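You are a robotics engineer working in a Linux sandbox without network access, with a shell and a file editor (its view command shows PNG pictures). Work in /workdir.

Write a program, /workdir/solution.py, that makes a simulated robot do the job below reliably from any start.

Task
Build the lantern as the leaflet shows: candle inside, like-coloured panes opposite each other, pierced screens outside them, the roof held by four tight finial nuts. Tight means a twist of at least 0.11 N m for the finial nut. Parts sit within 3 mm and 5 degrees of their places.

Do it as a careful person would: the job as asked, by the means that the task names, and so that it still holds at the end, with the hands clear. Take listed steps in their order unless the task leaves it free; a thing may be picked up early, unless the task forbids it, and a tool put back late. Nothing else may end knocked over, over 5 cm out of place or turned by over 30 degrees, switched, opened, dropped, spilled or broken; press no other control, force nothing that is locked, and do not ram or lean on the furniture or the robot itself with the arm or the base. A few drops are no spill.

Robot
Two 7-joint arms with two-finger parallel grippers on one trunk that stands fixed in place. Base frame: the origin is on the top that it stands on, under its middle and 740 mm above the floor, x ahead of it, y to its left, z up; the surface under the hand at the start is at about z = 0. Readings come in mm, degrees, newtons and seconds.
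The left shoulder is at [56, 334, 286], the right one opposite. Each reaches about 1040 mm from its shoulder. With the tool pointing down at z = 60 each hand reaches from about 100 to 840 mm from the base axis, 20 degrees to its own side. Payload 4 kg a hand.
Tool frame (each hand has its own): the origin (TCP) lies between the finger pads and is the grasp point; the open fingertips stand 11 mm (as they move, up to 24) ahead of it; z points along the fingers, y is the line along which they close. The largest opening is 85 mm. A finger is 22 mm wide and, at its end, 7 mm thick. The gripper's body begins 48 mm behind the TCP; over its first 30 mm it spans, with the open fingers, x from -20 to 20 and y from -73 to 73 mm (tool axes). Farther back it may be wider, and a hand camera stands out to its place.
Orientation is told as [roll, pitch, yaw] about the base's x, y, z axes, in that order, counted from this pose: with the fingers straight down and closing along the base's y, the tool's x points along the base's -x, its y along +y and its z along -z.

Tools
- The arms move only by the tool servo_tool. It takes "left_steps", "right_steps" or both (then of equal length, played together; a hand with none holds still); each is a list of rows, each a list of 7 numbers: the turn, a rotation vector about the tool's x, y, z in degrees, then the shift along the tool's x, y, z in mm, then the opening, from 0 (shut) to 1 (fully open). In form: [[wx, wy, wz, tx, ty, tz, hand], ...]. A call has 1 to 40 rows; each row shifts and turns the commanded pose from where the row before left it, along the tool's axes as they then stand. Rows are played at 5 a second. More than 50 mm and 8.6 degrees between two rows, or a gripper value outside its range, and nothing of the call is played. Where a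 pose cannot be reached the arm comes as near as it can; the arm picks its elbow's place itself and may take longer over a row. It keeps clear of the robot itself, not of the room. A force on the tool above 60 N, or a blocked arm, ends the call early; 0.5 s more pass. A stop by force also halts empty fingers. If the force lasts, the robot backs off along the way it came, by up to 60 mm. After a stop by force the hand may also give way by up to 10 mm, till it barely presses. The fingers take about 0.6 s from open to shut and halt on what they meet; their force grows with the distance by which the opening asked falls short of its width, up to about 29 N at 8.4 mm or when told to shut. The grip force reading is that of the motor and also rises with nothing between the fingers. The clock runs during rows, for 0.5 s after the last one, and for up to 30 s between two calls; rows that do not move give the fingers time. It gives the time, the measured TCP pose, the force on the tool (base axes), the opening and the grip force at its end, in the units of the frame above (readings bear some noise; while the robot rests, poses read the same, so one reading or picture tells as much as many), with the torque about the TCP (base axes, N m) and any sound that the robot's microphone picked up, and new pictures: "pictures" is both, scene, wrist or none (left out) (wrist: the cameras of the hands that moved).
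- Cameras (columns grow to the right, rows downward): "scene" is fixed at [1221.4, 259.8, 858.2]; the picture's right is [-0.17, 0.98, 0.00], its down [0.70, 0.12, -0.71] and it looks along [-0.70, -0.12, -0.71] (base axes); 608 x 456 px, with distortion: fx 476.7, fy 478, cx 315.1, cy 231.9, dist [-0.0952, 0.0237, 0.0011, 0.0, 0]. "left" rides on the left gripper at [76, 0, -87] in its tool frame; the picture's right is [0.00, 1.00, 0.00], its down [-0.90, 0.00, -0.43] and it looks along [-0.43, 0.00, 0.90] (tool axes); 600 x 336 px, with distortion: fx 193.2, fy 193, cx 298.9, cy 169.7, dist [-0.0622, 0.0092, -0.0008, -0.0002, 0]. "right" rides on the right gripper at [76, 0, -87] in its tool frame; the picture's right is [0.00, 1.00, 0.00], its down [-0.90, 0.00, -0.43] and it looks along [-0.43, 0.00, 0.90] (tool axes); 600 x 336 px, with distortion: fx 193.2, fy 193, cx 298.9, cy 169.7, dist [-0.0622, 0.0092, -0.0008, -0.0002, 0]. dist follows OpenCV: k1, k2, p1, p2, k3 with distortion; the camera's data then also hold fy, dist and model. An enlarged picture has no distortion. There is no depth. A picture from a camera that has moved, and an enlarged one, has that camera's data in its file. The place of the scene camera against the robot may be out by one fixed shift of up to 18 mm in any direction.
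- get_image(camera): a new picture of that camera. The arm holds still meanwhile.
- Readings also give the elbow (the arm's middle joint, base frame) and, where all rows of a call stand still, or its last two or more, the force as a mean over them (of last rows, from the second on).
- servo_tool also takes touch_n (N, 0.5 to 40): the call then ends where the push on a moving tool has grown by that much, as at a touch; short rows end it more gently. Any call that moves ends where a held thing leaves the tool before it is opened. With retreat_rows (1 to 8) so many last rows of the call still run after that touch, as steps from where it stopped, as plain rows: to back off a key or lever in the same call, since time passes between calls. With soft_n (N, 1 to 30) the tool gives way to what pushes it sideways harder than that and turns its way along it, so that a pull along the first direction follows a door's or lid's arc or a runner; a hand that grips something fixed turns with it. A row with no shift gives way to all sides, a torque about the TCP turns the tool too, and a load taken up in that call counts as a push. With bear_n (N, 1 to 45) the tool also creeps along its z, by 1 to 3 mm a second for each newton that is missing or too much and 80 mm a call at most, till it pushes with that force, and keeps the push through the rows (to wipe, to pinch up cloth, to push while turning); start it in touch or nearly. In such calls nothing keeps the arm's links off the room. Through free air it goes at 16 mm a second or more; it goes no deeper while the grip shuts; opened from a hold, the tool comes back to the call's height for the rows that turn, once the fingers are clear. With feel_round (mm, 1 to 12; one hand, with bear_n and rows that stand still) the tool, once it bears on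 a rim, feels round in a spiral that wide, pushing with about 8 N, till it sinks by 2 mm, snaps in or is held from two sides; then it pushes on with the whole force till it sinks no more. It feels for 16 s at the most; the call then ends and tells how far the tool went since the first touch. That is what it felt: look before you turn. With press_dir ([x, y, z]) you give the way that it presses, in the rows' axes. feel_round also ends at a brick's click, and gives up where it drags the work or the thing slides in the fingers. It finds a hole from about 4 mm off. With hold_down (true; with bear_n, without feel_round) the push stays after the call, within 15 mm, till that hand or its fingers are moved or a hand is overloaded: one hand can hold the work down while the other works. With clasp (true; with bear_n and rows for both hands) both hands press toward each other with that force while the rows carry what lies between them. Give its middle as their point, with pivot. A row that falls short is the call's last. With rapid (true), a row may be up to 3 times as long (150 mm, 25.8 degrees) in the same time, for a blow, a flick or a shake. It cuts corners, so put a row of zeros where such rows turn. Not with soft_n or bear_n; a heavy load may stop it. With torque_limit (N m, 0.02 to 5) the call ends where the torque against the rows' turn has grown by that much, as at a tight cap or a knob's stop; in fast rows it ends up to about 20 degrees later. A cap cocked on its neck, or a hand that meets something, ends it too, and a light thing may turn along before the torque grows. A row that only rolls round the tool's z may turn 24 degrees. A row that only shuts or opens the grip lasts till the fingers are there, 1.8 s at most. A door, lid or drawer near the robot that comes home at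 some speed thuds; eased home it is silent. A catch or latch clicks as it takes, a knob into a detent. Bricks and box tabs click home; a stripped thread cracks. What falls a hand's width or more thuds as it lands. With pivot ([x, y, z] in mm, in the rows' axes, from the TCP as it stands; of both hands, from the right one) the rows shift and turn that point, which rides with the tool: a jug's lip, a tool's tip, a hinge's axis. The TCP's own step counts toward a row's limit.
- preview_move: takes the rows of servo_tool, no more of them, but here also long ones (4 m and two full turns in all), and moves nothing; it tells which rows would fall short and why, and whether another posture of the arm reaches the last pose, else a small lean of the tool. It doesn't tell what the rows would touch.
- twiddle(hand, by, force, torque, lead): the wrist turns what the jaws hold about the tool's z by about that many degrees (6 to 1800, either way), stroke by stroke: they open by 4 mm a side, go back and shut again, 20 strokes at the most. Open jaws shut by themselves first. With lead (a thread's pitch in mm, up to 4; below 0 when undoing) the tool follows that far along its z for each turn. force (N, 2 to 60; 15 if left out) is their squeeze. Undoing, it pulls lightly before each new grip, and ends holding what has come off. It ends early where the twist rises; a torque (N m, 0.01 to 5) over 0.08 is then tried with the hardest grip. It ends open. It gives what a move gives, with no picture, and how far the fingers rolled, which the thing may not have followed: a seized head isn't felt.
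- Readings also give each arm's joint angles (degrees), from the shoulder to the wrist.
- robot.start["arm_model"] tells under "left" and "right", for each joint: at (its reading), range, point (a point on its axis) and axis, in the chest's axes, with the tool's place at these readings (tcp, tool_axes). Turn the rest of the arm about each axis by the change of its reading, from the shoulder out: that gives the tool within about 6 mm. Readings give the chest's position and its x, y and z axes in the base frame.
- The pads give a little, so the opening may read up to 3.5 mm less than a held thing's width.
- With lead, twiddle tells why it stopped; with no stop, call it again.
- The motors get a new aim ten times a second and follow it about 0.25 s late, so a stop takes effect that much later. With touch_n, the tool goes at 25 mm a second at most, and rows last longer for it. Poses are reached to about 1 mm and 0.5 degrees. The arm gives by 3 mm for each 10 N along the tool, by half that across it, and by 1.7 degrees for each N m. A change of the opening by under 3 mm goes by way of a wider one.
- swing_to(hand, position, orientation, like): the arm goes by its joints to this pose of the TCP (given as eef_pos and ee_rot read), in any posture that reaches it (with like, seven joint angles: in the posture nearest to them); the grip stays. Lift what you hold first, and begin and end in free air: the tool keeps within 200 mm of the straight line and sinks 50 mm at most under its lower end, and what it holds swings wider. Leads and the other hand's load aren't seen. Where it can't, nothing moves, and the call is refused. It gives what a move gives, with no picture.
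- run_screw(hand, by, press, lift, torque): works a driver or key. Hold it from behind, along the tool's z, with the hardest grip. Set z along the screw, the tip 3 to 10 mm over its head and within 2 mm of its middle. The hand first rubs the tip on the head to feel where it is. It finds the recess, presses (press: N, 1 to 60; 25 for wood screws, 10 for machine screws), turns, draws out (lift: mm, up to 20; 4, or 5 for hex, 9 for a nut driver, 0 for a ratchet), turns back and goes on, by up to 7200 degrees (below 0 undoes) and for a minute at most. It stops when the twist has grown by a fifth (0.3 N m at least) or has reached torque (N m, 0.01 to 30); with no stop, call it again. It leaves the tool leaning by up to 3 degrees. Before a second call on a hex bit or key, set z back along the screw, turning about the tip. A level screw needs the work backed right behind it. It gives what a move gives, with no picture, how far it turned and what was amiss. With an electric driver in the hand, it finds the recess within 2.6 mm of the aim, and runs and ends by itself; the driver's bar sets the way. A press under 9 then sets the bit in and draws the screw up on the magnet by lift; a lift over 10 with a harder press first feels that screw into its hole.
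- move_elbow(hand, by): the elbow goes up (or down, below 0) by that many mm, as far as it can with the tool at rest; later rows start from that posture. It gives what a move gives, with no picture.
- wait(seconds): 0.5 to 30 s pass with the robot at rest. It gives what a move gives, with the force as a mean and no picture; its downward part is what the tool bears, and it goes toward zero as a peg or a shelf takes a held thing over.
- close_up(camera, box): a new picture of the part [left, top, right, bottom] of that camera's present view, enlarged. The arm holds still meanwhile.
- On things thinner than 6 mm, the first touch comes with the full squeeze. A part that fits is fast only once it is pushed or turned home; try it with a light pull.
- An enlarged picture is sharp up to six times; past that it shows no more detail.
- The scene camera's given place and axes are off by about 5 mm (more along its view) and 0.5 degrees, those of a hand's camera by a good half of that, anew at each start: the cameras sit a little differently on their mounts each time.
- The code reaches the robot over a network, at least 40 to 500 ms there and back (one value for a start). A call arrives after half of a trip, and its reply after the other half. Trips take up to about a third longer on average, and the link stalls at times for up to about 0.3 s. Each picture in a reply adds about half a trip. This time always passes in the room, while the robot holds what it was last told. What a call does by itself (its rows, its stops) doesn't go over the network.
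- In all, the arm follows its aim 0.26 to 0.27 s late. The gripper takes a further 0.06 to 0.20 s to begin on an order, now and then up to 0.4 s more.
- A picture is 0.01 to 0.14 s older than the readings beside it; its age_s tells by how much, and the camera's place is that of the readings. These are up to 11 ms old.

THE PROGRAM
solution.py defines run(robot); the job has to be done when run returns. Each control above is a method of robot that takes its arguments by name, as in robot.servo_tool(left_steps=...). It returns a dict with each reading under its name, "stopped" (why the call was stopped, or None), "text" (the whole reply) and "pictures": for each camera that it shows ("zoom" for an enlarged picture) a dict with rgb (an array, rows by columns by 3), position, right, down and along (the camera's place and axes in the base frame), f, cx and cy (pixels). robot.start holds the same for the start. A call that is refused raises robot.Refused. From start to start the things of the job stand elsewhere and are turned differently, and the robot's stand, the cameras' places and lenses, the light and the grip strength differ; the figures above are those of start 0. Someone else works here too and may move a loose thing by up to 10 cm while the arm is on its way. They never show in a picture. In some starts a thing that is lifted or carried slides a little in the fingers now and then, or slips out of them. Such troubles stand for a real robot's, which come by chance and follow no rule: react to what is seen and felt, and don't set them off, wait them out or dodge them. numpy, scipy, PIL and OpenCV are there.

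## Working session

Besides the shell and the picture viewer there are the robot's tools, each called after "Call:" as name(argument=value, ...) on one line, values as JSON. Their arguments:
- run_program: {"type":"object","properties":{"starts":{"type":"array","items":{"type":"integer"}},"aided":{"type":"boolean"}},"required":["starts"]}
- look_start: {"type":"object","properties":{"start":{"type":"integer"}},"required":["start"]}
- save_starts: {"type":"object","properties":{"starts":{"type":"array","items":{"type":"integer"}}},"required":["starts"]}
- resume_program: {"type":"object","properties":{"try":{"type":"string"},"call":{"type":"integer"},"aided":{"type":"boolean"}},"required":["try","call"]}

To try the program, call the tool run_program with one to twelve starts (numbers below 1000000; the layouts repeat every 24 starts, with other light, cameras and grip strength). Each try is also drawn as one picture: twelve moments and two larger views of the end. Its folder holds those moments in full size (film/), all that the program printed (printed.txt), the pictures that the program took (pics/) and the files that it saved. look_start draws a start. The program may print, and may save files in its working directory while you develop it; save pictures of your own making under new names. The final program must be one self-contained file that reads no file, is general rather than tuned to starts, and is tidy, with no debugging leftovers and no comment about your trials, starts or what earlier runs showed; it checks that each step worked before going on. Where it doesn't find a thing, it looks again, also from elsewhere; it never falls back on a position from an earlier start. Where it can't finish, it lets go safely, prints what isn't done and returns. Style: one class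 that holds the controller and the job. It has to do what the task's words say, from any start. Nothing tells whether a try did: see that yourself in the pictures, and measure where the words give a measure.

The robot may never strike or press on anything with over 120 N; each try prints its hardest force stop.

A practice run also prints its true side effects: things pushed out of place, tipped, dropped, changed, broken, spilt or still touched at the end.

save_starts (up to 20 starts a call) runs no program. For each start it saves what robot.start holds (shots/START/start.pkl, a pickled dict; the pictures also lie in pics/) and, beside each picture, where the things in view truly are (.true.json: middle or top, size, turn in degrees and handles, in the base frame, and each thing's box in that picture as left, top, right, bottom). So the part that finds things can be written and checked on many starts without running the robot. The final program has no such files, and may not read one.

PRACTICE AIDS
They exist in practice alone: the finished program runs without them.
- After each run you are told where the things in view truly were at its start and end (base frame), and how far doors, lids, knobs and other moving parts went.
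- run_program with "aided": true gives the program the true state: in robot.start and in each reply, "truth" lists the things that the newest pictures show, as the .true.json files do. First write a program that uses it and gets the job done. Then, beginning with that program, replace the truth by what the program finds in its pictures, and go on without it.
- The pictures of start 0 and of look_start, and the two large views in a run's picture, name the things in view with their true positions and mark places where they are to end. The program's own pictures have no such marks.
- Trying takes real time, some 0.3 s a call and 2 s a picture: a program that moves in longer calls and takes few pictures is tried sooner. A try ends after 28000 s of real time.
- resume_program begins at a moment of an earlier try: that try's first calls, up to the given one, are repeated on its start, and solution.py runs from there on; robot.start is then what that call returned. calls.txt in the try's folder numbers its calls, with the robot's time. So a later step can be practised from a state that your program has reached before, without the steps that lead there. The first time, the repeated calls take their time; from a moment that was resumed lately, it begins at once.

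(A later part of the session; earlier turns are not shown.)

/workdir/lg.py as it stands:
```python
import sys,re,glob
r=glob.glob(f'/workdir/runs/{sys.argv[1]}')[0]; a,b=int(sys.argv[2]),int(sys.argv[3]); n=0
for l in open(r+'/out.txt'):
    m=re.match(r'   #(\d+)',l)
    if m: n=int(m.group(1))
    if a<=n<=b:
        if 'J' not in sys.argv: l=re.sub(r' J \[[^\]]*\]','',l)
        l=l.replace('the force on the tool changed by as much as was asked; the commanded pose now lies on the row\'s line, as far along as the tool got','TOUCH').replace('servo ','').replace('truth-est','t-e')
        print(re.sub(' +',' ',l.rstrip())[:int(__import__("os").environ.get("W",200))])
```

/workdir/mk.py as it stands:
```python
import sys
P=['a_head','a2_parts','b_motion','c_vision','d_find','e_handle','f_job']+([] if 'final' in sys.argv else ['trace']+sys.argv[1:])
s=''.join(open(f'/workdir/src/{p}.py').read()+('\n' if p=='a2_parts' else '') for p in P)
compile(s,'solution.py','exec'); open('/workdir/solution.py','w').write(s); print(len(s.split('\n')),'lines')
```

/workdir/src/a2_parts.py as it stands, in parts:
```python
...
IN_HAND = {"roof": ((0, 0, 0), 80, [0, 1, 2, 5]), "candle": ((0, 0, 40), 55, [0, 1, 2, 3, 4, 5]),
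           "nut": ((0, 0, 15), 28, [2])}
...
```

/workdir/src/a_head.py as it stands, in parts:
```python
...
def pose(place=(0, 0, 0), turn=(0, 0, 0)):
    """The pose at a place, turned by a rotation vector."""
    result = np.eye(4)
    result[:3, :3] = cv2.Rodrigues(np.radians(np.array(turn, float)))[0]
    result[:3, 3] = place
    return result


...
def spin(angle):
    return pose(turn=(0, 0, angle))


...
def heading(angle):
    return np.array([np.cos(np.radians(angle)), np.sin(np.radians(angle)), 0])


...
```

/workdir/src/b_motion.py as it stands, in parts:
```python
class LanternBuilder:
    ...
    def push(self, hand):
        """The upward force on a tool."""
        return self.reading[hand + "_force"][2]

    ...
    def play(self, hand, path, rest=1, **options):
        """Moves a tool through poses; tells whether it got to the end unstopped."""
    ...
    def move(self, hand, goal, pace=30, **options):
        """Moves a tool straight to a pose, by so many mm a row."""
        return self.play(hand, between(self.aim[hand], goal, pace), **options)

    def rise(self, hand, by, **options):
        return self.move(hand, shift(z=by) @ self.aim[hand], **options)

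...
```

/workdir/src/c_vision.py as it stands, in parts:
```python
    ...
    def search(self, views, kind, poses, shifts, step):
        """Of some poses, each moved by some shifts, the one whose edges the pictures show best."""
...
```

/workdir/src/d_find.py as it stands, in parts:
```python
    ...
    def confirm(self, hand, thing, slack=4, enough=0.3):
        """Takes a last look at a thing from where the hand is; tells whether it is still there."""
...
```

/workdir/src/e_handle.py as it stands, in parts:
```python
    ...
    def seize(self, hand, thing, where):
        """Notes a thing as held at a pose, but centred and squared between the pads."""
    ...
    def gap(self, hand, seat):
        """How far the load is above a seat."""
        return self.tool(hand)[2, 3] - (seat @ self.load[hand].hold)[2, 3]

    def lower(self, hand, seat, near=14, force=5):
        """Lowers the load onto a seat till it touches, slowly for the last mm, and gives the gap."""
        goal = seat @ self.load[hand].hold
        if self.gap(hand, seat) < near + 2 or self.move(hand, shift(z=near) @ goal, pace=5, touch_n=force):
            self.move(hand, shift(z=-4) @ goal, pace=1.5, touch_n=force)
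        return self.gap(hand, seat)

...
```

```bash
cd /workdir && cat > sub.py <<'E'
def sub(f,a,b,n=1):
    p=f'/workdir/src/{f}.py'; s=open(p).read(); assert s.count(a)==n,(f,a,s.count(a)); open(p,'w').write(s.replace(a,b))
E
python3 - <<'E'
from sub import sub
sub('f_job','''            if self.lower(hand, seat, 24, 4) > 2.5:
                self.play(hand, [], rest=3, bear_n=8, feel_round=4)
            if abs(self.gap(hand, seat)) < 3.5:
                self.move(hand, self.aim[hand] @ spin(60), bear_n=3)
            self.rise(hand, 3 + 0.3 * self.push(hand), pace=1, rest=3)
            if self.push(hand) < -3:
''','''            wobble = 2.2 if self.lower(hand, seat, 24, 4) > 2 else 0
            self.play(hand, [pose(wobble * np.sin(np.pi * part) * heading(1080 * part))
                             @ self.aim[hand] @ spin(75 * part) for part in np.arange(1, 37) / 36], bear_n=5)
            self.rise(hand, 3.5 + 0.3 * self.push(hand), pace=1, rest=3)
            if self.push(hand) < -2.3:
''')
sub('f_job','''        self.rise(hand, -2, pace=1)
''','''        self.rise(hand, -3, pace=1)
''')
sub('f_job','''"""Starts a nut on a stud: a light pull after the first part of a turn tells that the thread has taken."""''','''"""Starts a nut on a stud, with a wobble if it rests on the stud's end.
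        A light pull after the first part of a turn tells that the thread has taken."""''')
sub('e_handle','''        self.seize(hand, thing, thing.pose)
        self.rise(hand, 20, pace=8)
''','''        if thing.kind in IN_HAND:
            thing.views = []
            self.confirm(hand, thing, 2)
        self.seize(hand, thing, thing.pose)
        self.rise(hand, 20, pace=8)
''')
E
python3 mk.py
```

```text
1218 lines
```

Call:
run_program(starts=[2,3,4,5,6,7,9,14,18,20,21,23], aided=true)

```text
start 2: the program ran to its end; ended at 1654 s after 414 calls; force stops 0; side effects: none; picture: runs/022_start2/film.png
truly, at the start (base frame, mm): lantern frame middle [361.0, 145.0, 80.0], turned -149.0 degrees; pierced screen middle [255.0, -233.0, 70.0], turned -53.0 degrees; pierced screen middle [296.0, -201.0, 70.0], turned -53.0 degrees; pierced screen middle [338.0, -170.0, 70.0], turned -53.0 degrees; pierced screen middle [379.0, -138.0, 70.0], turned -53.0 degrees; orange pane middle [177.0, -129.0, 70.0], turned -53.0 degrees; purple pane middle [218.0, -97.0, 70.0], turned -53.0 degrees; orange pane middle [260.0, -66.0, 70.0], turned -53.0 degrees; purple pane middle [301.0, -34.0, 70.0], turned -53.0 degrees; pillar candle middle [692.0, 426.0, 22.0], turned -42.0 degrees; lantern roof middle [562.0, 237.0, 48.0], turned -131.0 degrees; finial nut middle [717.0, 60.0, 15.0], turned 168.0 degrees; finial nut middle [700.0, 132.0, 23.0], turned -173.0 degrees; finial nut middle [689.0, 225.0, 23.0], turned -125.0 degrees; finial nut middle [786.0, 129.0, 15.0], turned -117.0 degrees; lantern leaflet middle [469.0, 519.0, 133.0], turned 37.0 degrees
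truly, at the end (base frame, mm): lantern frame middle [358.0, 145.0, 80.0], turned -150.0 degrees; pierced screen middle [408.0, 174.0, 80.0], turned -60.0 degrees; pierced screen middle [387.0, 95.0, 80.0], turned -150.0 degrees; pierced screen middle [307.0, 116.0, 80.0], turned -60.0 degrees; pierced screen middle [329.0, 196.0, 80.0], turned -150.0 degrees; orange pane middle [383.0, 100.0, 80.0], turned -150.0 degrees; purple pane middle [401.0, 170.0, 80.0], turned -60.0 degrees; orange pane middle [333.0, 189.0, 80.0], turned -150.0 degrees; purple pane middle [314.0, 120.0, 80.0], turned -60.0 degrees; pillar candle middle [358.0, 145.0, 61.0], turned -89.0 degrees; lantern roof middle [359.0, 145.0, 186.0], turned -150.0 degrees; finial nut middle [284.0, 165.0, 164.0], turned 141.0 degrees; finial nut middle [338.0, 71.0, 164.0], turned 163.0 degrees; finial nut middle [378.0, 219.0, 164.0], turned -160.0 degrees; finial nut middle [432.0, 125.0, 164.0], turned -156.0 degrees; lantern leaflet middle [469.0, 519.0, 133.0], turned 37.0 degrees
The lantern is built. 414 calls

start 3: the program ran to its end; ended at 1623 s after 570 calls; force stops 3, the hardest at 91 N; side effects: lantern roof is still touched; picture: runs/022_start3/film.png
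truly, at the start (base frame, mm): lantern frame middle [503.0, -29.0, 80.0], turned -153.0 degrees; pierced screen middle [266.0, -231.0, 70.0], turned -45.0 degrees; pierced screen middle [303.0, -194.0, 70.0], turned -45.0 degrees; pierced screen middle [340.0, -158.0, 70.0], turned -45.0 degrees; pierced screen middle [376.0, -121.0, 70.0], turned -45.0 degrees; orange pane middle [175.0, -138.0, 70.0], turned -45.0 degrees; purple pane middle [212.0, -101.0, 70.0], turned -45.0 degrees; orange pane middle [249.0, -65.0, 70.0], turned -45.0 degrees; purple pane middle [285.0, -28.0, 70.0], turned -45.0 degrees; pillar candle middle [746.0, 437.0, 22.0], turned -59.0 degrees; lantern roof middle [587.0, 257.0, 48.0], turned -143.0 degrees; finial nut middle [470.0, 160.0, 15.0], turned -19.0 degrees; finial nut middle [658.0, 118.0, 23.0], turned 50.0 degrees; finial nut middle [763.0, 170.0, 23.0], turned 95.0 degrees; finial nut middle [711.0, 268.0, 23.0], turned 108.0 degrees; lantern sheet board middle [276.0, -129.0, 15.0], turned 45.0 degrees
truly, at the end (base frame, mm): lantern frame middle [717.0, 182.0, 88.0], turned -75.0 degrees; pierced screen middle [703.0, 238.0, 91.0], turned 15.0 degrees; pierced screen middle [773.0, 196.0, 86.0], turned -75.0 degrees; pierced screen middle [732.0, 126.0, 86.0], turned 15.0 degrees; pierced screen middle [662.0, 167.0, 91.0], turned -75.0 degrees; orange pane middle [767.0, 195.0, 86.0], turned -75.0 degrees; purple pane middle [705.0, 231.0, 90.0], turned 15.0 degrees; orange pane middle [667.0, 169.0, 90.0], turned -75.0 degrees; purple pane middle [731.0, 133.0, 86.0], turned 15.0 degrees; lantern roof middle [723.0, 180.0, 194.0], turned -76.0 degrees; finial nut middle [655.0, 218.0, 176.0], turned 70.0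 degrees; finial nut middle [787.0, 141.0, 168.0], turned 102.0 degrees; finial nut middle [760.0, 246.0, 177.0], turned 106.0 degrees; finial nut middle [683.0, 114.0, 172.0], turned 114.0 degrees; lantern roof board middle [661.0, 279.0, 4.0], turned 48.0 degrees; lantern leaflet middle [514.0, 493.0, 133.0], turned 44.0 degrees
TROUBLE 385 the nut has been moved
TROUBLE 420 the left arm could not get to [575. -52. 224.]
TROUBLE 494 the nut was not found
TROUBLE 568 the nut was not found
Not done: nut 4, tightening nut 4 570 calls

start 4: the program ran to its end; ended at 323 s after 117 calls; force stops 0; side effects: none; picture: runs/022_start4/film.png
truly, at the start (base frame, mm): lantern frame middle [355.0, 122.0, 80.0], turned -1.0 degrees; pierced screen middle [226.0, -207.0, 70.0], turned -41.0 degrees; pierced screen middle [260.0, -167.0, 70.0], turned -41.0 degrees; pierced screen middle [294.0, -128.0, 70.0], turned -41.0 degrees; pierced screen middle [328.0, -89.0, 70.0], turned -41.0 degrees; orange pane middle [129.0, -120.0, 70.0], turned -41.0 degrees; purple pane middle [163.0, -81.0, 70.0], turned -41.0 degrees; orange pane middle [197.0, -42.0, 70.0], turned -41.0 degrees; purple pane middle [231.0, -3.0, 70.0], turned -41.0 degrees; pillar candle middle [747.0, 410.0, 22.0], turned 129.0 degrees; lantern roof middle [535.0, 264.0, 48.0], turned 14.0 degrees; finial nut middle [500.0, -19.0, 15.0], turned -126.0 degrees; finial nut middle [695.0, 93.0, 15.0], turned -139.0 degrees; finial nut middle [676.0, 198.0, 23.0], turned 17.0 degrees; finial nut middle [757.0, 177.0, 15.0], turned 29.0 degrees; lantern sheet board middle [229.0, -104.0, 15.0], turned 49.0 degrees
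truly, at the end (base frame, mm): lantern frame middle [355.0, 122.0, 80.0], turned -1.0 degrees; pierced screen middle [226.0, -207.0, 70.0], turned -41.0 degrees; pierced screen middle [260.0, -167.0, 70.0], turned -41.0 degrees; pierced screen middle [294.0, -128.0, 70.0], turned -41.0 degrees; pierced screen middle [328.0, -89.0, 70.0], turned -41.0 degrees; orange pane middle [129.0, -120.0, 70.0], turned -41.0 degrees; purple pane middle [163.0, -81.0, 70.0], turned -41.0 degrees; orange pane middle [197.0, -42.0, 70.0], turned -41.0 degrees; purple pane middle [231.0, -3.0, 70.0], turned -41.0 degrees; pillar candle middle [158.0, 206.0, 22.0], turned -25.0 degrees; lantern roof middle [535.0, 264.0, 48.0], turned 14.0 degrees; finial nut middle [500.0, -19.0, 15.0], turned -126.0 degrees; finial nut middle [695.0, 93.0, 15.0], turned -139.0 degrees; finial nut middle [676.0, 198.0, 23.0], turned 17.0 degrees; finial nut middle [757.0, 177.0, 15.0], turned 29.0 degrees; lantern leaflet middle [417.0, 527.0, 133.0], turned 47.0 degrees
TROUBLE 90 the candle does not go into its ring
TROUBLE 103 the left arm could not get to [134. 345. 298.]
TROUBLE 109 the left arm could not get to [134. 345. 298.]
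TROUBLE 115 the left arm could not get to [134. 345. 298.]
Not done: the candle, orange pane 1, orange pane 2, purple pane 1, purple pane 2, screen 1, screen 2, screen 3, screen 4, the roof, nut 1, tightening nut 1, nut 2, tightening nut 2, nut 3, tightening nut 3, nut 4, tightening nut 4 117 calls

start 5: the program ran to its end; ended at 1693 s after 461 calls; force stops 0; side effects: none; picture: runs/022_start5/film.png
truly, at the start (base frame, mm): lantern frame middle [422.0, 49.0, 80.0], turned -104.0 degrees; pierced screen middle [187.0, -180.0, 70.0], turned -43.0 degrees; pierced screen middle [223.0, -142.0, 70.0], turned -43.0 degrees; pierced screen middle [259.0, -104.0, 70.0], turned -43.0 degrees; pierced screen middle [294.0, -67.0, 70.0], turned -43.0 degrees; orange pane middle [94.0, -90.0, 70.0], turned -43.0 degrees; purple pane middle [129.0, -52.0, 70.0], turned -43.0 degrees; orange pane middle [165.0, -15.0, 70.0], turned -43.0 degrees; purple pane middle [200.0, 23.0, 70.0], turned -43.0 degrees; pillar candle middle [563.0, 416.0, 51.0], turned -158.0 degrees; lantern roof middle [502.0, 304.0, 48.0], turned -135.0 degrees; finial nut middle [549.0, 115.0, 11.0], turned 137.0 degrees; finial nut middle [622.0, 178.0, 23.0], turned 38.0 degrees; finial nut middle [682.0, 162.0, 15.0], turned 119.0 degrees; finial nut middle [716.0, 376.0, 15.0], turned -36.0 degrees; lantern roof board middle [569.0, 294.0, 4.0], turned 45.0 degrees
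truly, at the end (base frame, mm): lantern frame middle [422.0, 49.0, 80.0], turned -105.0 degrees; pierced screen middle [436.0, 105.0, 80.0], turned 165.0 degrees; pierced screen middle [478.0, 34.0, 80.0], turned -105.0 degrees; pierced screen middle [407.0, -8.0, 80.0], turned 165.0 degrees; pierced screen middle [366.0, 63.0, 80.0], turned -104.0 degrees; orange pane middle [471.0, 36.0, 80.0], turned -105.0 degrees; purple pane middle [409.0, 0.0, 80.0], turned 165.0 degrees; pillar candle middle [422.0, 49.0, 61.0], turned -7.0 degrees; lantern roof middle [422.0, 49.0, 186.0], turned -105.0 degrees; finial nut middle [383.0, 115.0, 164.0], turned -158.0 degrees; finial nut middle [461.0, -17.0, 164.0], turned -15.0 degrees; finial nut middle [356.0, 10.0, 164.0], turned 37.0 degrees; finial nut middle [488.0, 87.0, 164.0], turned -64.0 degrees; lantern leaflet middle [404.0, 594.0, 133.0], turned 34.0 degrees; lantern roof board middle [569.0, 294.0, 4.0], turned 45.0 degrees
TROUBLE 61 the candle slid in the fingers
The lantern is built. 461 calls

start 6: the program ran to its end; ended at 1656 s after 446 calls; force stops 0; side effects: none; picture: runs/022_start6/film.png
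truly, at the start (base frame, mm): lantern frame middle [373.0, 111.0, 80.0], turned -161.0 degrees; pierced screen middle [254.0, -237.0, 70.0], turned -50.0 degrees; pierced screen middle [294.0, -204.0, 70.0], turned -50.0 degrees; pierced screen middle [334.0, -171.0, 70.0], turned -50.0 degrees; pierced screen middle [375.0, -138.0, 70.0], turned -50.0 degrees; orange pane middle [172.0, -136.0, 70.0], turned -50.0 degrees; purple pane middle [212.0, -103.0, 70.0], turned -50.0 degrees; orange pane middle [252.0, -70.0, 70.0], turned -50.0 degrees; purple pane middle [293.0, -37.0, 70.0], turned -50.0 degrees; pillar candle middle [760.0, 387.0, 22.0], turned 130.0 degrees; lantern roof middle [618.0, 260.0, 48.0], turned 42.0 degrees; finial nut middle [605.0, 0.0, 15.0], turned 13.0 degrees; finial nut middle [681.0, 149.0, 23.0], turned -136.0 degrees; finial nut middle [769.0, 135.0, 15.0], turned 133.0 degrees; finial nut middle [847.0, 166.0, 15.0], turned 94.0 degrees; lantern sheet board middle [274.0, -137.0, 15.0], turned 40.0 degrees
truly, at the end (base frame, mm): lantern frame middle [372.0, 110.0, 80.0], turned -162.0 degrees; pierced screen middle [427.0, 128.0, 80.0], turned -72.0 degrees; pierced screen middle [391.0, 55.0, 80.0], turned -162.0 degrees; pierced screen middle [317.0, 92.0, 80.0], turned -72.0 degrees; pierced screen middle [355.0, 165.0, 80.0], turned -162.0 degrees; orange pane middle [389.0, 61.0, 80.0], turned -162.0 degrees; purple pane middle [421.0, 127.0, 80.0], turned -71.0 degrees; orange pane middle [356.0, 159.0, 80.0], turned -162.0 degrees; purple pane middle [324.0, 95.0, 80.0], turned -72.0 degrees; pillar candle middle [374.0, 111.0, 61.0], turned -144.0 degrees; lantern roof middle [373.0, 110.0, 186.0], turned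 18.0 degrees; finial nut middle [407.0, 178.0, 164.0], turned -31.0 degrees; finial nut middle [338.0, 42.0, 164.0], turned -172.0 degrees; finial nut middle [304.0, 144.0, 164.0], turned 82.0 degrees; finial nut middle [441.0, 76.0, 164.0], turned 1.0 degrees; lantern leaflet middle [471.0, 487.0, 133.0], turned 57.0 degrees
TROUBLE 59 the candle slid in the fingers
The lantern is built. 446 calls

start 7: the program ran to its end; ended at 1833 s after 614 calls; force stops 0; side effects: lantern frame on the floor; lantern screen0 on the floor; lantern screen2 on the floor; lantern screen3 on the floor; lantern pane1 on the floor; lantern pane2 on the floor; picture: runs/022_start7/film.png
truly, at the start (base frame, mm): lantern frame middle [453.0, 42.0, 80.0], turned 18.0 degrees; pierced screen middle [222.0, -191.0, 70.0], turned -48.0 degrees; pierced screen middle [261.0, -156.0, 70.0], turned -48.0 degrees; pierced screen middle [300.0, -121.0, 70.0], turned -48.0 degrees; pierced screen middle [338.0, -86.0, 70.0], turned -48.0 degrees; orange pane middle [136.0, -94.0, 70.0], turned -48.0 degrees; purple pane middle [175.0, -59.0, 70.0], turned -48.0 degrees; orange pane middle [214.0, -24.0, 70.0], turned -48.0 degrees; purple pane middle [252.0, 11.0, 70.0], turned -48.0 degrees; pillar candle middle [695.0, 452.0, 22.0], turned -40.0 degrees; lantern roof middle [538.0, 273.0, 48.0], turned -136.0 degrees; finial nut middle [618.0, 91.0, 23.0], turned 24.0 degrees; finial nut middle [637.0, 143.0, 23.0], turned 173.0 degrees; finial nut middle [654.0, 233.0, 23.0], turned 24.0 degrees; finial nut middle [775.0, 326.0, 15.0], turned -1.0 degrees; lantern leaflet middle [463.0, 523.0, 133.0], turned 44.0 degrees
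truly, at the end (base frame, mm): lantern frame middle [635.0, 44.0, -671.0], turned 83.0 degrees; pierced screen middle [639.0, 103.0, -672.0], turned 173.0 degrees; pierced screen middle [634.0, 45.0, -614.0], turned -97.0 degrees; pierced screen middle [624.0, -12.0, -672.0], turned 173.0 degrees; pierced screen middle [632.0, 45.0, -730.0], turned -97.0 degrees; orange pane middle [634.0, 45.0, -621.0], turned -97.0 degrees; pillar candle middle [615.0, 66.0, -700.0], turned -96.0 degrees; lantern roof middle [530.0, 56.0, -672.0], turned -97.0 degrees; finial nut middle [544.0, 1.0, -618.0], turned 82.0 degrees; finial nut middle [546.0, 1.0, -726.0], turned -97.0 degrees; finial nut middle [559.0, 108.0, -726.0], turned 83.0 degrees; finial nut middle [553.0, 109.0, -619.0], turned -99.0 degrees; lantern leaflet middle [463.0, 523.0, 133.0], turned 44.0 degrees; lantern roof board middle [605.0, 262.0, 4.0], turned 44.0 degrees
TROUBLE 327 the nut has been moved
TROUBLE 414 the nut slipped out of the fingers
TROUBLE 480 the nut was not found
TROUBLE 546 the nut was not found
TROUBLE 612 the nut was not found
Not done: nut 4, tightening nut 4 614 calls

start 9: the program ran to its end; ended at 1660 s after 790 calls; force stops 0; side effects: none; picture: runs/022_start9/film.png
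truly, at the start (base frame, mm): lantern frame middle [506.0, -20.0, 80.0], turned -11.0 degrees; pierced screen middle [254.0, -242.0, 70.0], turned -52.0 degrees; pierced screen middle [294.0, -210.0, 70.0], turned -52.0 degrees; pierced screen middle [335.0, -178.0, 70.0], turned -52.0 degrees; pierced screen middle [376.0, -146.0, 70.0], turned -52.0 degrees; orange pane middle [174.0, -140.0, 70.0], turned -52.0 degrees; purple pane middle [215.0, -107.0, 70.0], turned -52.0 degrees; orange pane middle [256.0, -75.0, 70.0], turned -52.0 degrees; purple pane middle [296.0, -43.0, 70.0], turned -52.0 degrees; pillar candle middle [742.0, 396.0, 22.0], turned 136.0 degrees; lantern roof middle [574.0, 243.0, 48.0], turned -133.0 degrees; finial nut middle [454.0, 120.0, 15.0], turned -116.0 degrees; finial nut middle [687.0, 38.0, 15.0], turned -175.0 degrees; finial nut middle [734.0, 164.0, 23.0], turned -133.0 degrees; finial nut middle [795.0, 224.0, 23.0], turned 80.0 degrees; lantern sheet board middle [275.0, -142.0, 15.0], turned 38.0 degrees
truly, at the end (base frame, mm): lantern frame middle [549.0, -135.0, 79.0], turned -82.0 degrees; pierced screen middle [606.0, -126.0, 68.0], turned 98.0 degrees; pierced screen middle [558.0, -192.0, 68.0], turned -170.0 degrees; pierced screen middle [494.0, -146.0, 89.0], turned 98.0 degrees; pierced screen middle [542.0, -79.0, 89.0], turned -170.0 degrees; orange pane middle [557.0, -185.0, 70.0], turned -170.0 degrees; purple pane middle [599.0, -127.0, 70.0], turned 98.0 degrees; orange pane middle [543.0, -86.0, 88.0], turned -170.0 degrees; purple pane middle [501.0, -144.0, 88.0], turned 98.0 degrees; pillar candle middle [553.0, -160.0, 64.0], turned -176.0 degrees; lantern roof middle [571.0, -152.0,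 181.0], turned -170.0 degrees; finial nut middle [612.0, -86.0, 160.0], turned 118.0 degrees; finial nut middle [694.0, 28.0, 15.0], turned -166.0 degrees; finial nut middle [733.0, 162.0, 23.0], turned -134.0 degrees; finial nut middle [795.0, 224.0, 23.0], turned 80.0 degrees; lantern leaflet middle [479.0, 512.0, 133.0], turned 39.0 degrees
TROUBLE 59 the candle slid in the fingers
TROUBLE 292 the nut has been moved
TROUBLE 422 the lantern was not found
TROUBLE 506 the lantern was not found
TROUBLE 654 the frame can't be made out
TROUBLE 781 the lantern was not found
Not done: nut 2, tightening nut 2, nut 3, tightening nut 3, nut 4, tightening nut 4 790 calls

start 14: the program ran to its end; ended at 1766 s after 606 calls; force stops 0; side effects: none; picture: runs/022_start14/film.png
truly, at the start (base frame, mm): lantern frame middle [352.0, 130.0, 80.0], turned 123.0 degrees; pierced screen middle [253.0, -228.0, 70.0], turned -53.0 degrees; pierced screen middle [295.0, -196.0, 70.0], turned -53.0 degrees; pierced screen middle [336.0, -165.0, 70.0], turned -53.0 degrees; pierced screen middle [378.0, -134.0, 70.0], turned -53.0 degrees; orange pane middle [176.0, -123.0, 70.0], turned -53.0 degrees; purple pane middle [217.0, -92.0, 70.0], turned -53.0 degrees; orange pane middle [258.0, -61.0, 70.0], turned -53.0 degrees; purple pane middle [300.0, -29.0, 70.0], turned -53.0 degrees; pillar candle middle [737.0, 432.0, 43.0], turned -118.0 degrees; lantern roof middle [565.0, 194.0, 48.0], turned 141.0 degrees; finial nut middle [650.0, 69.0, 23.0], turned -57.0 degrees; finial nut middle [685.0, 86.0, 23.0], turned 41.0 degrees; finial nut middle [761.0, 137.0, 23.0], turned 42.0 degrees; finial nut middle [768.0, 369.0, 15.0], turned 46.0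 degrees; lantern sheet board middle [277.0, -128.0, 15.0], turned 37.0 degrees
truly, at the end (base frame, mm): lantern frame middle [505.0, 149.0, 84.0], turned 155.0 degrees; pierced screen middle [529.0, 201.0, 89.0], turned -25.0 degrees; pierced screen middle [558.0, 124.0, 84.0], turned -115.0 degrees; pierced screen middle [481.0, 96.0, 80.0], turned -25.0 degrees; pierced screen middle [453.0, 173.0, 84.0], turned -115.0 degrees; orange pane middle [551.0, 129.0, 84.0], turned -115.0 degrees; purple pane middle [526.0, 195.0, 88.0], turned -25.0 degrees; orange pane middle [459.0, 171.0, 84.0], turned -115.0 degrees; purple pane middle [484.0, 102.0, 80.0], turned -25.0 degrees; pillar candle middle [488.0, 142.0, 51.0], turned -82.0 degrees; lantern roof middle [501.0, 143.0, 190.0], turned 155.0 degrees; finial nut middle [476.0, 215.0, 172.0], turned -117.0 degrees; finial nut middle [529.0, 72.0, 164.0], turned 45.0 degrees; finial nut middle [574.0, 169.0, 177.0], turned -107.0 degrees; finial nut middle [431.0, 117.0, 164.0], turned 40.0 degrees; lantern leaflet middle [466.0, 479.0, 133.0], turned 55.0 degrees
TROUBLE 381 the nut slipped out of the fingers
TROUBLE 455 the nut was not found
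TROUBLE 529 the nut was not found
TROUBLE 604 the nut was not found
Not done: nut 4, tightening nut 4 606 calls

start 18: the program ran to its end; ended at 1708 s after 406 calls; force stops 0; side effects: none; picture: runs/022_start18/film.png
truly, at the start (base frame, mm): lantern frame middle [450.0, 45.0, 80.0], turned -102.0 degrees; pierced screen middle [267.0, -234.0, 70.0], turned -44.0 degrees; pierced screen middle [303.0, -196.0, 70.0], turned -44.0 degrees; pierced screen middle [339.0, -159.0, 70.0], turned -44.0 degrees; pierced screen middle [375.0, -122.0, 70.0], turned -44.0 degrees; orange pane middle [174.0, -142.0, 70.0], turned -44.0 degrees; purple pane middle [210.0, -105.0, 70.0], turned -44.0 degrees; orange pane middle [247.0, -68.0, 70.0], turned -44.0 degrees; purple pane middle [283.0, -30.0, 70.0], turned -44.0 degrees; pillar candle middle [677.0, 351.0, 51.0], turned -88.0 degrees; lantern roof middle [572.0, 243.0, 48.0], turned -132.0 degrees; finial nut middle [572.0, -21.0, 15.0], turned 159.0 degrees; finial nut middle [740.0, 76.0, 15.0], turned -71.0 degrees; finial nut middle [723.0, 200.0, 23.0], turned -132.0 degrees; finial nut middle [695.0, 274.0, 23.0], turned 12.0 degrees; lantern sheet board middle [275.0, -132.0, 15.0], turned 46.0 degrees
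truly, at the end (base frame, mm): lantern frame middle [450.0, 45.0, 80.0], turned -102.0 degrees; pierced screen middle [461.0, 102.0, 80.0], turned 168.0 degrees; pierced screen middle [506.0, 34.0, 80.0], turned -102.0 degrees; pierced screen middle [438.0, -12.0, 80.0], turned 168.0 degrees; pierced screen middle [392.0, 56.0, 80.0], turned -102.0 degrees; orange pane middle [500.0, 35.0, 80.0], turned -102.0 degrees; purple pane middle [460.0, 94.0, 80.0], turned 169.0 degrees; orange pane middle [400.0, 55.0, 80.0], turned -102.0 degrees; purple pane middle [440.0, -6.0, 80.0], turned 168.0 degrees; pillar candle middle [449.0, 46.0, 61.0], turned -56.0 degrees; lantern roof middle [448.0, 45.0, 186.0], turned -102.0 degrees; finial nut middle [408.0, 108.0, 164.0], turned 23.0 degrees; finial nut middle [513.0, 87.0, 164.0], turned -85.0 degrees; finial nut middle [386.0, 3.0, 164.0], turned 161.0 degrees; finial nut middle [492.0, -19.0, 164.0], turned -42.0 degrees; lantern leaflet middle [485.0, 479.0, 133.0], turned 50.0 degrees
TROUBLE 253 the nut slipped out of the fingers
The lantern is built. 406 calls

start 20: the program ran to its end; ended at 1520 s after 397 calls; force stops 0; side effects: none; picture: runs/022_start20/film.png
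truly, at the start (base frame, mm): lantern frame middle [466.0, 46.0, 80.0], turned -72.0 degrees; pierced screen middle [257.0, -236.0, 70.0], turned -44.0 degrees; pierced screen middle [293.0, -198.0, 70.0], turned -44.0 degrees; pierced screen middle [329.0, -161.0, 70.0], turned -44.0 degrees; pierced screen middle [365.0, -123.0, 70.0], turned -44.0 degrees; orange pane middle [164.0, -145.0, 70.0], turned -44.0 degrees; purple pane middle [200.0, -107.0, 70.0], turned -44.0 degrees; orange pane middle [236.0, -70.0, 70.0], turned -44.0 degrees; purple pane middle [272.0, -32.0, 70.0], turned -44.0 degrees; pillar candle middle [785.0, 368.0, 43.0], turned -132.0 degrees; lantern roof middle [554.0, 248.0, 48.0], turned -63.0 degrees; finial nut middle [666.0, 62.0, 23.0], turned 130.0 degrees; finial nut middle [745.0, 140.0, 23.0], turned 26.0 degrees; finial nut middle [714.0, 214.0, 23.0], turned -31.0 degrees; finial nut middle [858.0, 261.0, 15.0], turned -116.0 degrees; lantern sheet board middle [265.0, -134.0, 15.0], turned 46.0 degrees
truly, at the end (base frame, mm): lantern frame middle [466.0, 46.0, 80.0], turned -72.0 degrees; pierced screen middle [521.0, 64.0, 80.0], turned -72.0 degrees; pierced screen middle [484.0, -9.0, 80.0], turned -162.0 degrees; pierced screen middle [411.0, 29.0, 80.0], turned -72.0 degrees; pierced screen middle [448.0, 101.0, 80.0], turned -162.0 degrees; orange pane middle [482.0, -2.0, 80.0], turned -162.0 degrees; purple pane middle [515.0, 62.0, 80.0], turned -72.0 degrees; orange pane middle [450.0, 94.0, 80.0], turned -162.0 degrees; purple pane middle [418.0, 30.0, 80.0], turned -72.0 degrees; pillar candle middle [466.0, 46.0, 61.0], turned 164.0 degrees; lantern roof middle [468.0, 46.0, 186.0], turned -72.0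 degrees; finial nut middle [501.0, 114.0, 164.0], turned 93.0 degrees; finial nut middle [398.0, 81.0, 164.0], turned 3.0 degrees; finial nut middle [431.0, -22.0, 164.0], turned -62.0 degrees; finial nut middle [534.0, 11.0, 164.0], turned -173.0 degrees; lantern leaflet middle [455.0, 497.0, 133.0], turned 32.0 degrees
The lantern is built. 397 calls

start 21: the program ran to its end; ended at 479 s after 279 calls; force stops 0; side effects: none; picture: runs/022_start21/film.png
truly, at the start (base frame, mm): lantern frame middle [491.0, 35.0, 80.0], turned -70.0 degrees; pierced screen middle [268.0, -246.0, 70.0], turned -49.0 degrees; pierced screen middle [307.0, -212.0, 70.0], turned -49.0 degrees; pierced screen middle [347.0, -178.0, 70.0], turned -49.0 degrees; pierced screen middle [386.0, -144.0, 70.0], turned -49.0 degrees; orange pane middle [184.0, -147.0, 70.0], turned -49.0 degrees; purple pane middle [223.0, -113.0, 70.0], turned -49.0 degrees; orange pane middle [263.0, -79.0, 70.0], turned -49.0 degrees; purple pane middle [302.0, -45.0, 70.0], turned -49.0 degrees; pillar candle middle [617.0, 361.0, 51.0], turned -172.0 degrees; lantern roof middle [573.0, 233.0, 48.0], turned -135.0 degrees; finial nut middle [697.0, 49.0, 15.0], turned -172.0 degrees; finial nut middle [759.0, 107.0, 15.0], turned 43.0 degrees; finial nut middle [701.0, 243.0, 23.0], turned 119.0 degrees; finial nut middle [772.0, 321.0, 15.0], turned 89.0 degrees; lantern sheet board middle [285.0, -145.0, 15.0], turned 41.0 degrees
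truly, at the end (base frame, mm): lantern frame middle [491.0, 36.0, 80.0], turned -70.0 degrees; pierced screen middle [268.0, -246.0, 70.0], turned -49.0 degrees; pierced screen middle [307.0, -212.0, 70.0], turned -49.0 degrees; pierced screen middle [347.0, -178.0, 70.0], turned -49.0 degrees; pierced screen middle [386.0, -144.0, 70.0], turned -49.0 degrees; orange pane middle [150.0, -160.0, 23.0], turned -49.0 degrees; purple pane middle [225.0, -111.0, 70.0], turned -49.0 degrees; orange pane middle [473.0, 83.0, 80.0], turned -160.0 degrees; purple pane middle [302.0, -45.0, 70.0], turned -49.0 degrees; pillar candle middle [491.0, 36.0, 61.0], turned 176.0 degrees; lantern roof middle [573.0, 233.0, 48.0], turned -135.0 degrees; finial nut middle [697.0, 49.0, 15.0], turned -172.0 degrees; finial nut middle [759.0, 107.0, 15.0], turned 43.0 degrees; finial nut middle [701.0, 243.0, 23.0], turned 119.0 degrees; finial nut middle [772.0, 321.0, 15.0], turned 89.0 degrees; lantern leaflet middle [477.0, 486.0, 133.0], turned 58.0 degrees
TROUBLE 96 the orange pane slipped out of the fingers
TROUBLE 156 the orange pane was not found
TROUBLE 216 the orange pane was not found
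TROUBLE 277 the orange pane was not found
Not done: orange pane 2, purple pane 1, purple pane 2, screen 1, screen 2, screen 3, screen 4, the roof, nut 1, tightening nut 1, nut 2, tightening nut 2, nut 3, tightening nut 3, nut 4, tightening nut 4 279 calls

start 23: the program ran to its end; ended at 1236 s after 515 calls; force stops 0; side effects: none; picture: runs/022_start23/film.png
truly, at the start (base frame, mm): lantern frame middle [484.0, -5.0, 80.0], turned 90.0 degrees; pierced screen middle [280.0, -240.0, 70.0], turned -40.0 degrees; pierced screen middle [313.0, -201.0, 70.0], turned -40.0 degrees; pierced screen middle [347.0, -161.0, 70.0], turned -40.0 degrees; pierced screen middle [381.0, -122.0, 70.0], turned -40.0 degrees; orange pane middle [181.0, -155.0, 70.0], turned -40.0 degrees; purple pane middle [215.0, -115.0, 70.0], turned -40.0 degrees; orange pane middle [249.0, -76.0, 70.0], turned -40.0 degrees; purple pane middle [283.0, -36.0, 70.0], turned -40.0 degrees; pillar candle middle [714.0, 387.0, 43.0], turned -113.0 degrees; lantern roof middle [557.0, 237.0, 48.0], turned -139.0 degrees; finial nut middle [600.0, 144.0, 23.0], turned -54.0 degrees; finial nut middle [707.0, 37.0, 15.0], turned -108.0 degrees; finial nut middle [710.0, 132.0, 23.0], turned -13.0 degrees; finial nut middle [815.0, 242.0, 15.0], turned 157.0 degrees; lantern sheet board middle [281.0, -138.0, 15.0], turned 50.0 degrees
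truly, at the end (base frame, mm): lantern frame middle [434.0, 13.0, 69.0], turned -141.0 degrees; pierced screen middle [472.0, -30.0, 69.0], turned 39.0 degrees; pierced screen middle [437.0, 16.0, 127.0], turned 128.0 degrees; pierced screen middle [401.0, 61.0, 69.0], turned 38.0 degrees; pierced screen middle [435.0, 15.0, 11.0], turned 128.0 degrees; orange pane middle [437.0, 16.0, 120.0], turned 128.0 degrees; purple pane middle [468.0, -24.0, 69.0], turned 39.0 degrees; orange pane middle [434.0, 13.0, 18.0], turned 128.0 degrees; purple pane middle [402.0, 54.0, 69.0], turned 39.0 degrees; pillar candle middle [449.0, 34.0, 41.0], turned 105.0 degrees; lantern roof middle [518.0, 78.0, 69.0], turned 128.0 degrees; finial nut middle [533.0, 23.0, 15.0], turned -52.0 degrees; finial nut middle [707.0, 37.0, 15.0], turned -108.0 degrees; finial nut middle [470.0, 111.0, 123.0], turned -50.0 degrees; finial nut middle [815.0, 242.0, 15.0], turned 157.0 degrees; lantern leaflet middle [469.0, 468.0, 133.0], turned 51.0 degrees
TROUBLE 114 the purple pane slipped out of the fingers
TROUBLE 315 the nut slipped out of the fingers
TROUBLE 381 the nut was not found
TROUBLE 447 the nut was not found
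TROUBLE 513 the nut was not found
Not done: nut 2, tightening nut 2, nut 3, tightening nut 3, nut 4, tightening nut 4 515 calls
```

```bash
cd /workdir; cat > nutlog.py <<'E'
import re,sys,glob
for d in sorted(glob.glob(f'/workdir/runs/{sys.argv[1]}_*')):
    L=open(d+'/out.txt').read().split('\n'); on=False; print(d[-11:])
    for i,l in enumerate(L):
        on|=l.startswith('STEP set_nut')
        if on and l.startswith('  lower') and re.search(r'\[[\d. -]+, [\d. -]+, (1[6-9]\d|2[01]\d)\.\d\]',L[i-1]):
            print(' ',L[i-1].split()[0],l.strip(), ' | '.join(re.sub(r'.*?\[[^,]*, [^,]*, ([^\]]*)\].* F \[[^,]*, [^,]*, ([^\]]*)\].*',r'z\1 F\2',x)+('T' if 'stopped' in x else '') for x in L[i-1:i+5] if x.startswith('   #')))
E
python3 nutlog.py 022
```

```text
022_start14
  #258 lower 0.2 z178.1 F0.2T | z177.8 F6.6 | z177.8 F-8.7 | z177.8 F-3.6 | z178.0 F-0.6
  #291 lower -0.8 z178.2 F0.6T | z178.0 F5.8 | z178.4 F-6.2 | z178.0 F0.3 | z178.1 F0.5
  #324 lower 0.2 z184.2 F0.0T | z184.0 F3.3 | z184.2 F-10.7 | z184.1 F-3.5 | z184.9 F0.7
  #377 lower 3.8 z184.3 F-0.5T | z177.7 F5.6 | z177.8 F-1.8 | z177.9 F-1.4T | z284.3 F-0.1T
022_start18
  #272 lower 5.5 z184.1 F-0.1T | z177.7 F3.2 | z177.7 F-3.9 | z177.7 F2.4 | z177.7 F-0.4
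  #305 lower 5.6 z184.8 F0.9T | z178.3 F4.8 | z178.3 F-2.4 | z178.3 F1.6 | z178.3 F-0.2
  #338 lower -0.4 z178.4 F0.9T | z178.0 F4.6 | z178.0 F-8.8 | z178.0 F-1.1 | z177.3 F-0.1
  #390 lower -0.1 z178.7 F0.1T | z178.4 F5.6 | z178.4 F-3.9 | z178.4 F-0.2 | z178.4 F0.0
/022_start2
  #279 lower -0.1 z177.9 F0.6T | z177.7 F3.2 | z177.8 F-9.6 | z177.7 F-3.9 | z177.7 F0.0
  #312 lower -0.8 z178.1 F0.5T | z177.9 F5.4 | z177.9 F-7.0 | z177.7 F0.5 | z178.1 F0.1
  #345 lower -0.5 z178.0 F0.0T | z177.6 F6.4 | z177.7 F-8.0 | z177.7 F-2.1 | z177.7 F-0.2
  #398 lower -2.1 z178.8 F2.5 | z178.5 F4.3 | z178.5 F-5.8 | z178.5 F-2.5 | z178.9 F-0.5
022_start20
  #263 lower -0.5 z178.5 F0.2T | z178.2 F4.7 | z178.2 F-8.3 | z178.2 F-2.6 | z177.8 F0.2
  #296 lower 0.0 z177.9 F0.1T | z177.8 F5.4 | z177.8 F-3.3 | z177.8 F1.5 | z177.3 F-0.1
  #329 lower -0.7 z178.0 F-0.5T | z177.8 F5.3 | z178.4 F-8.2 | z178.1 F-2.6 | z178.1 F0.2
  #381 lower -0.6 z178.2 F0.3T | z178.0 F5.6 | z178.1 F-5.7 | z178.1 F-1.3 | z177.3 F0.1
022_start21
022_start23
  #278 lower -2.2 z178.0 F0.1T | z177.8 F4.1 | z177.8 F-3.9 | z177.8 F2.4 | z176.8 F0.4
  #311 lower 1.6 z180.1 F0.6T | z180.0 F5.1 | z180.0 F-1.6 | z180.0 F-1.5T | z291.1 F-1.0T
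/022_start3
  #297 lower 4.9 z184.4 F0.6T | z178.6 F6.0 | z178.6 F-6.6 | z178.6 F-1.1 | z178.6 F-0.6
  #330 lower 0.4 z178.2 F1.5T | z178.0 F4.9 | z178.0 F-5.8 | z178.1 F-1.3 | z178.1 F-0.7
  #363 lower 5.1 z183.5 F0.2T | z177.9 F5.3 | z177.9 F-3.4 | z177.7 F1.9 | z177.6 F-0.6
  #416 lower -0.2 z178.0 F-0.5T | z177.8 F5.3 | z177.8 F-1.0 | z177.8 F-2.2T | z244.2 F13.9
/022_start4
/022_start5
  #346 lower -0.7 z178.5 F0.5T | z178.1 F6.2 | z178.1 F-6.6 | z178.1 F-3.7 | z178.1 F-0.5
  #379 lower 5.9 z184.6 F0.3T | z177.9 F5.2 | z177.9 F-2.8 | z177.9 F0.8 | z177.8 F-0.3
  #412 lower 5.4 z184.3 F0.4T | z178.3 F4.2 | z178.3 F-5.2 | z178.3 F0.6 | z177.9 F0.3
  #445 lower 5.6 z184.1 F0.3T | z178.0 F5.0 | z178.0 F-4.1 | z178.0 F1.1 | z178.0 F0.3
/022_start6
  #293 lower 5.7 z184.0 F0.0T | z177.9 F4.5 | z178.2 F-5.7 | z177.9 F-3.3 | z177.9 F-0.7
  #326 lower 5.0 z183.1 F-0.6T | z177.8 F5.9 | z178.2 F-10.0 | z177.9 F-5.8 | z177.7 F-0.4
  #378 lower 0.4 z178.1 F1.3T | z177.7 F4.0 | z178.2 F-8.5 | z178.0 F-2.3 | z178.0 F-0.3
  #430 lower -1.0 z178.6 F0.6T | z178.2 F5.3 | z178.7 F-4.2 | z178.2 F1.1 | z178.2 F0.4
/022_start7
  #272 lower -0.9 z178.0 F-0.8T | z177.8 F3.8 | z177.8 F-5.1 | z177.8 F-0.8 | z176.9 F-0.2
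  #305 lower -0.9 z177.8 F-0.2T | z177.8 F5.6 | z177.9 F-8.0 | z177.8 F-1.5 | z177.7 F0.3
  #358 lower -0.7 z178.1 F0.7T | z177.9 F6.4 | z177.9 F-3.4 | z177.9 F0.3 | z177.8 F-1.1
  #410 lower 0.3 z178.5 F0.7T | z178.2 F4.9 | z178.2 F-0.9 | z178.2 F-1.1T | z288.0 F-0.4T
/022_start9
  #323 lower -0.9 z178.1 F0.8T | z177.9 F6.0 | z177.9 F-8.5 | z177.9 F-0.1 | z177.1 F0.0
  #356 lower 0.2 z177.9 F1.6T | z177.7 F4.5 | z177.7 F-1.8 | z177.9 F-2.8T | z224.5 F-0.1
```

```bash
cd /workdir && W=170 python3 lg.py 022_start4 49 104 | grep -v -E "match"
```

```text
 #50 123s l [729.2, 393.9, 85.6] [0.0, 0.1, -140.6] o 70.4 F [-0.5, -0.7, 0.4]
 confirm candle True [-0.1 0.3 0. ]
 candle t-e [ 0.1 0.4 -0. ] yaw 3.3 tilt 90 90.0
 #52 126s l [728.9, 395.0, 77.3] [0.0, 0.1, -140.6] o 70.4 F [0.2, -0.6, -0.6]
 #53 130s l [729.7, 395.5, 26.1] [0.0, 0.1, -141.1] o 70.4 F [0.4, 0.1, 0.0]
 #54 132s l [729.7, 395.5, 25.6] [0.0, 0.1, -141.1] o 43.0 F [-0.5, -1.0, 0.6]
 confirm candle True [-0.1 0.3 0. ]
 candle t-e [ 0.2 0.1 -0. ] yaw 3.3 tilt 90 90.0
 #56 134s l [728.5, 394.0, 44.9] [0.0, 0.1, -141.1] o 43.0 F [0.3, 0.0, -1.1]
 HELD candle t-e [0. 0.1 0.3] yaw 3.5 tilt 90 90.0
 regard candle slid 0.7
 AFTER candle t-e [0.2 0.1 1.2] yaw 0.8 tilt 90 87.9
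 #58 142s l [430.4, 7.7, 308.6] [-7.5, 43.3, 90.6] o 43.0 F [-0.2, -0.5, 0.9]
 #59 147s r [430.7, -75.8, 386.4] [0.1, -45.0, 90.0] o 70.2 F [-0.6, 0.2, 0.4]
 HELD candle t-e [-0. 0.2 1.3] yaw -6.9 tilt 47 44.8
 regard candle slid 0.7
 AFTER candle t-e [-0.3 0.2 0.8] yaw -4.2 tilt 47 46.3
 #61 150s r [431.5, -57.0, 366.5] [0.6, -46.2, 89.8] o 70.2 F [-0.1, -1.1, -0.2]
 #62 154s r [431.7, -19.7, 330.4] [0.6, -46.2, 89.7] o 70.2 F [0.4, 0.8, -0.4]
 #63 156s r [431.7, -19.8, 331.4] [0.6, -46.2, 89.7] o 44.1 F [-0.6, 0.3, 1.2]
 #64 158s l [430.7, 7.8, 309.0] [-7.6, 43.2, 90.6] o 75.2 F [0.1, -0.3, -0.3]
 #65 161s l [422.0, 49.1, 353.4] [-7.6, 43.2, 90.6] o 75.2 F [0.7, -0.2, -0.2]
 #66 165s l [440.8, 401.8, 377.4] [0.1, 0.0, 179.8] o 75.2 F [-0.4, -0.3, 0.0]
 #67 172s r [354.7, 122.1, 236.3] [0.2, 0.1, -91.5] o 44.1 F [-0.6, 0.2, 0.0]
 HELD candle t-e [0.2 0.2 0.1] yaw 1.3 tilt 1 0.2
 confirm frame True [-0.1 0.1 0. ]
 frame t-e [0. 0.4 0. ] yaw 0.4 tilt 0 0.0
 HELD candle t-e [0.2 0.2 0.1] yaw 1.3 tilt 1 0.2
 regard candle slid 7.6
 AFTER candle t-e [-3.8 0.2 4.7] yaw -0.1 tilt 1 2.2
 #70 177s r [357.8, 116.9, 218.5] [0.0, -2.1, -48.0] o 44.1 F [-0.3, 0.1, -0.7]
 #71 184s r [357.8, 118.4, 90.6] [0.1, -2.1, -47.9] o 44.1 F [-0.1, -0.4, 0.7] stopped in row 29 (right hand): TOUCH
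 lower 20.8
 #72 187s r [356.3, 119.0, 252.6] [0.2, -2.1, -47.9] o 44.1 F [0.3, -0.6, 0.2]
 #73 191s r [350.0, 117.9, 230.1] [0.0, -1.8, -138.0] o 44.1 F [-0.7, -0.1, 0.4]
 HELD candle t-e [-4.3 -0.1 4.5] yaw 0.4 tilt 2 0.3
 confirm frame True [-0.2 0.2 0. ]
 frame t-e [0.3 0.1 0. ] yaw 0.4 tilt 0 0.0
 HELD candle t-e [-4.3 -0.1 4.5] yaw 0.4 tilt 2 0.3
 regard candle slid 6.9
 AFTER candle t-e [-0.3 -0.1 1.1] yaw 0.4 tilt 2 2.4
 #76 195s r [354.5, 120.9, 222.2] [0.1, 1.0, -123.1] o 44.1 F [0.8, -0.4, 0.3]
 #77 202s r [353.2, 120.8, 88.8] [0.1, 1.0, -123.0] o 44.1 F [0.1, 0.1, -0.3] stopped in row 29 (right hand): TOUCH
 lower 15.8
 #78 205s r [353.0, 119.5, 251.6] [0.0, 1.1, -123.0] o 44.1 F [0.3, -0.3, 0.1]
 #79 207s r [352.2, 120.5, 235.5] [0.0, 1.1, -123.0] o 44.1 F [0.2, 0.1, 0.6]
 HELD candle t-e [-0.2 0.4 1.5] yaw -0.7 tilt 1 0.5
 confirm frame True [ 0.2 -0.2 0. ]
 frame t-e [0.1 0.3 0. ] yaw 0.4 tilt 0 0.0
 HELD candle t-e [-0.2 0.4 1.5] yaw -0.7 tilt 1 0.5
 regard candle slid 5.8
 AFTER candle t-e [10.2 0.4 -5.6] yaw 2.7 tilt 1 14.7
 #82 211s r [360.9, 133.8, 227.0] [0.2, -13.5, -120.7] o 44.1 F [0.3, 0.0, 1.7]
 #83 218s r [362.4, 132.0, 98.2] [-0.2, -13.4, -120.7] o 43.8 F [0.8, -1.0, 0.1] stopped in row 29 (right hand): TOUCH
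 lower 20.9
 #84 221s r [360.5, 130.3, 261.2] [-0.1, -13.3, -120.7] o 43.8 F [0.3, -1.0, -0.7]
 #85 223s r [362.0, 130.9, 240.5] [-0.1, -13.4, -120.7] o 43.8 F [0.2, 0.2, 0.6]
 HELD candle t-e [10.7 0.1 -5.5] yaw -2.4 tilt 14 0.3
 confirm frame True [0.3 0.1 0. ]
 frame t-e [-0.2 0.2 0. ] yaw 0.3 tilt 0 0.0
 HELD candle t-e [10.7 0.1 -5.5] yaw -2.4 tilt 14 0.3
 regard candle slid 14.9
 AFTER candle t-e [16. 0.1 -3.3] yaw 0.5 tilt 14 24.3
 #88 228s r [348.3, 141.3, 215.7] [0.0, -37.5, -71.0] o 43.8 F [-0.4, 0.5, -0.3]
 #89 233s r [347.5, 142.0, 124.1] [0.0, -37.5, -71.0] o 43.8 F [0.0, 0.0, -1.1] stopped in row 21 (right hand): TOUCH
 lower 58.8
 #90 236s r [348.0, 140.0, 244.3] [0.5, -37.5, -71.4] o 43.8 F [-0.7, -1.0, 0.1] right hand out of reach, approached as far as the arm can: row 9 (row 9: joint 6 at its e
the candle: the candle does not go into its ring
 #91 238s l [440.8, 401.8, 377.4] [0.1, 0.0, 179.8] o 75.2 F [-0.4, 0.5, 0.0]
 #92 244s r [167.9, 226.9, 93.5] [0.1, -37.8, 65.6] o 43.8 F [0.2, -0.7, -0.7]
 HELD candle t-e [17.2 0. 2.2] yaw 1.8 tilt 36 0.1
 regard candle slid 0.0
 AFTER candle t-e [17.2 0. 2.2] yaw 1.8 tilt 36 0.1
 #94 247s r [167.9, 227.0, 83.0] [0.1, -37.8, 65.6] o 43.8 F [0.5, -0.4, 0.3]
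 #95 249s r [168.0, 227.5, 62.8] [0.2, -37.9, 65.0] o 43.8 F [-0.5, -1.0, 2.6]
 #96 251s r [167.7, 226.8, 62.7] [0.0, -38.2, 65.1] o 43.8 F [0.6, -0.2, 1.7] stopped in row 3 (right hand): TOUCH
 lower 15.4
 #97 253s r [167.9, 227.1, 62.9] [0.2, -37.5, 65.0] o 71.0 F [-0.9, 0.0, -0.6]
 #98 255s r [153.5, 192.6, 109.9] [0.2, -37.5, 65.0] o 71.0 F [0.1, 0.2, -0.3]
 #99 264s r [340.7, -372.4, 375.6] [0.0, 0.1, -180.0] o 71.0 F [0.2, -0.8, -0.6]
 #100 268s swing r [339.6, -370.5, 375.6] [0.1, 0.2, -180.0] o 71.0 F [0.4, -0.1, -0.4]
STEP set_candle [] # 100 cpu 19
 #101 273s l [71.5, 256.5, 298.5] [0.0, 0.0, 98.2] o 85.3 F [-0.3, -0.8, -0.2]
 #103 277s l [87.7, 278.9, 298.1] [0.1, 0.3, 117.0] o 85.3 F [0.6, -0.1, 0.4] left hand out of reach, approached as far as the arm can: row 3 (row 3: the arm would meet t
the candle: the left arm could not get to [134. 345. 298.]
 #104 282s l [439.2, 400.4, 377.0] [-0.2, -0.1, 179.9] o 85.3 F [-0.8, -0.2, 0.4]
```

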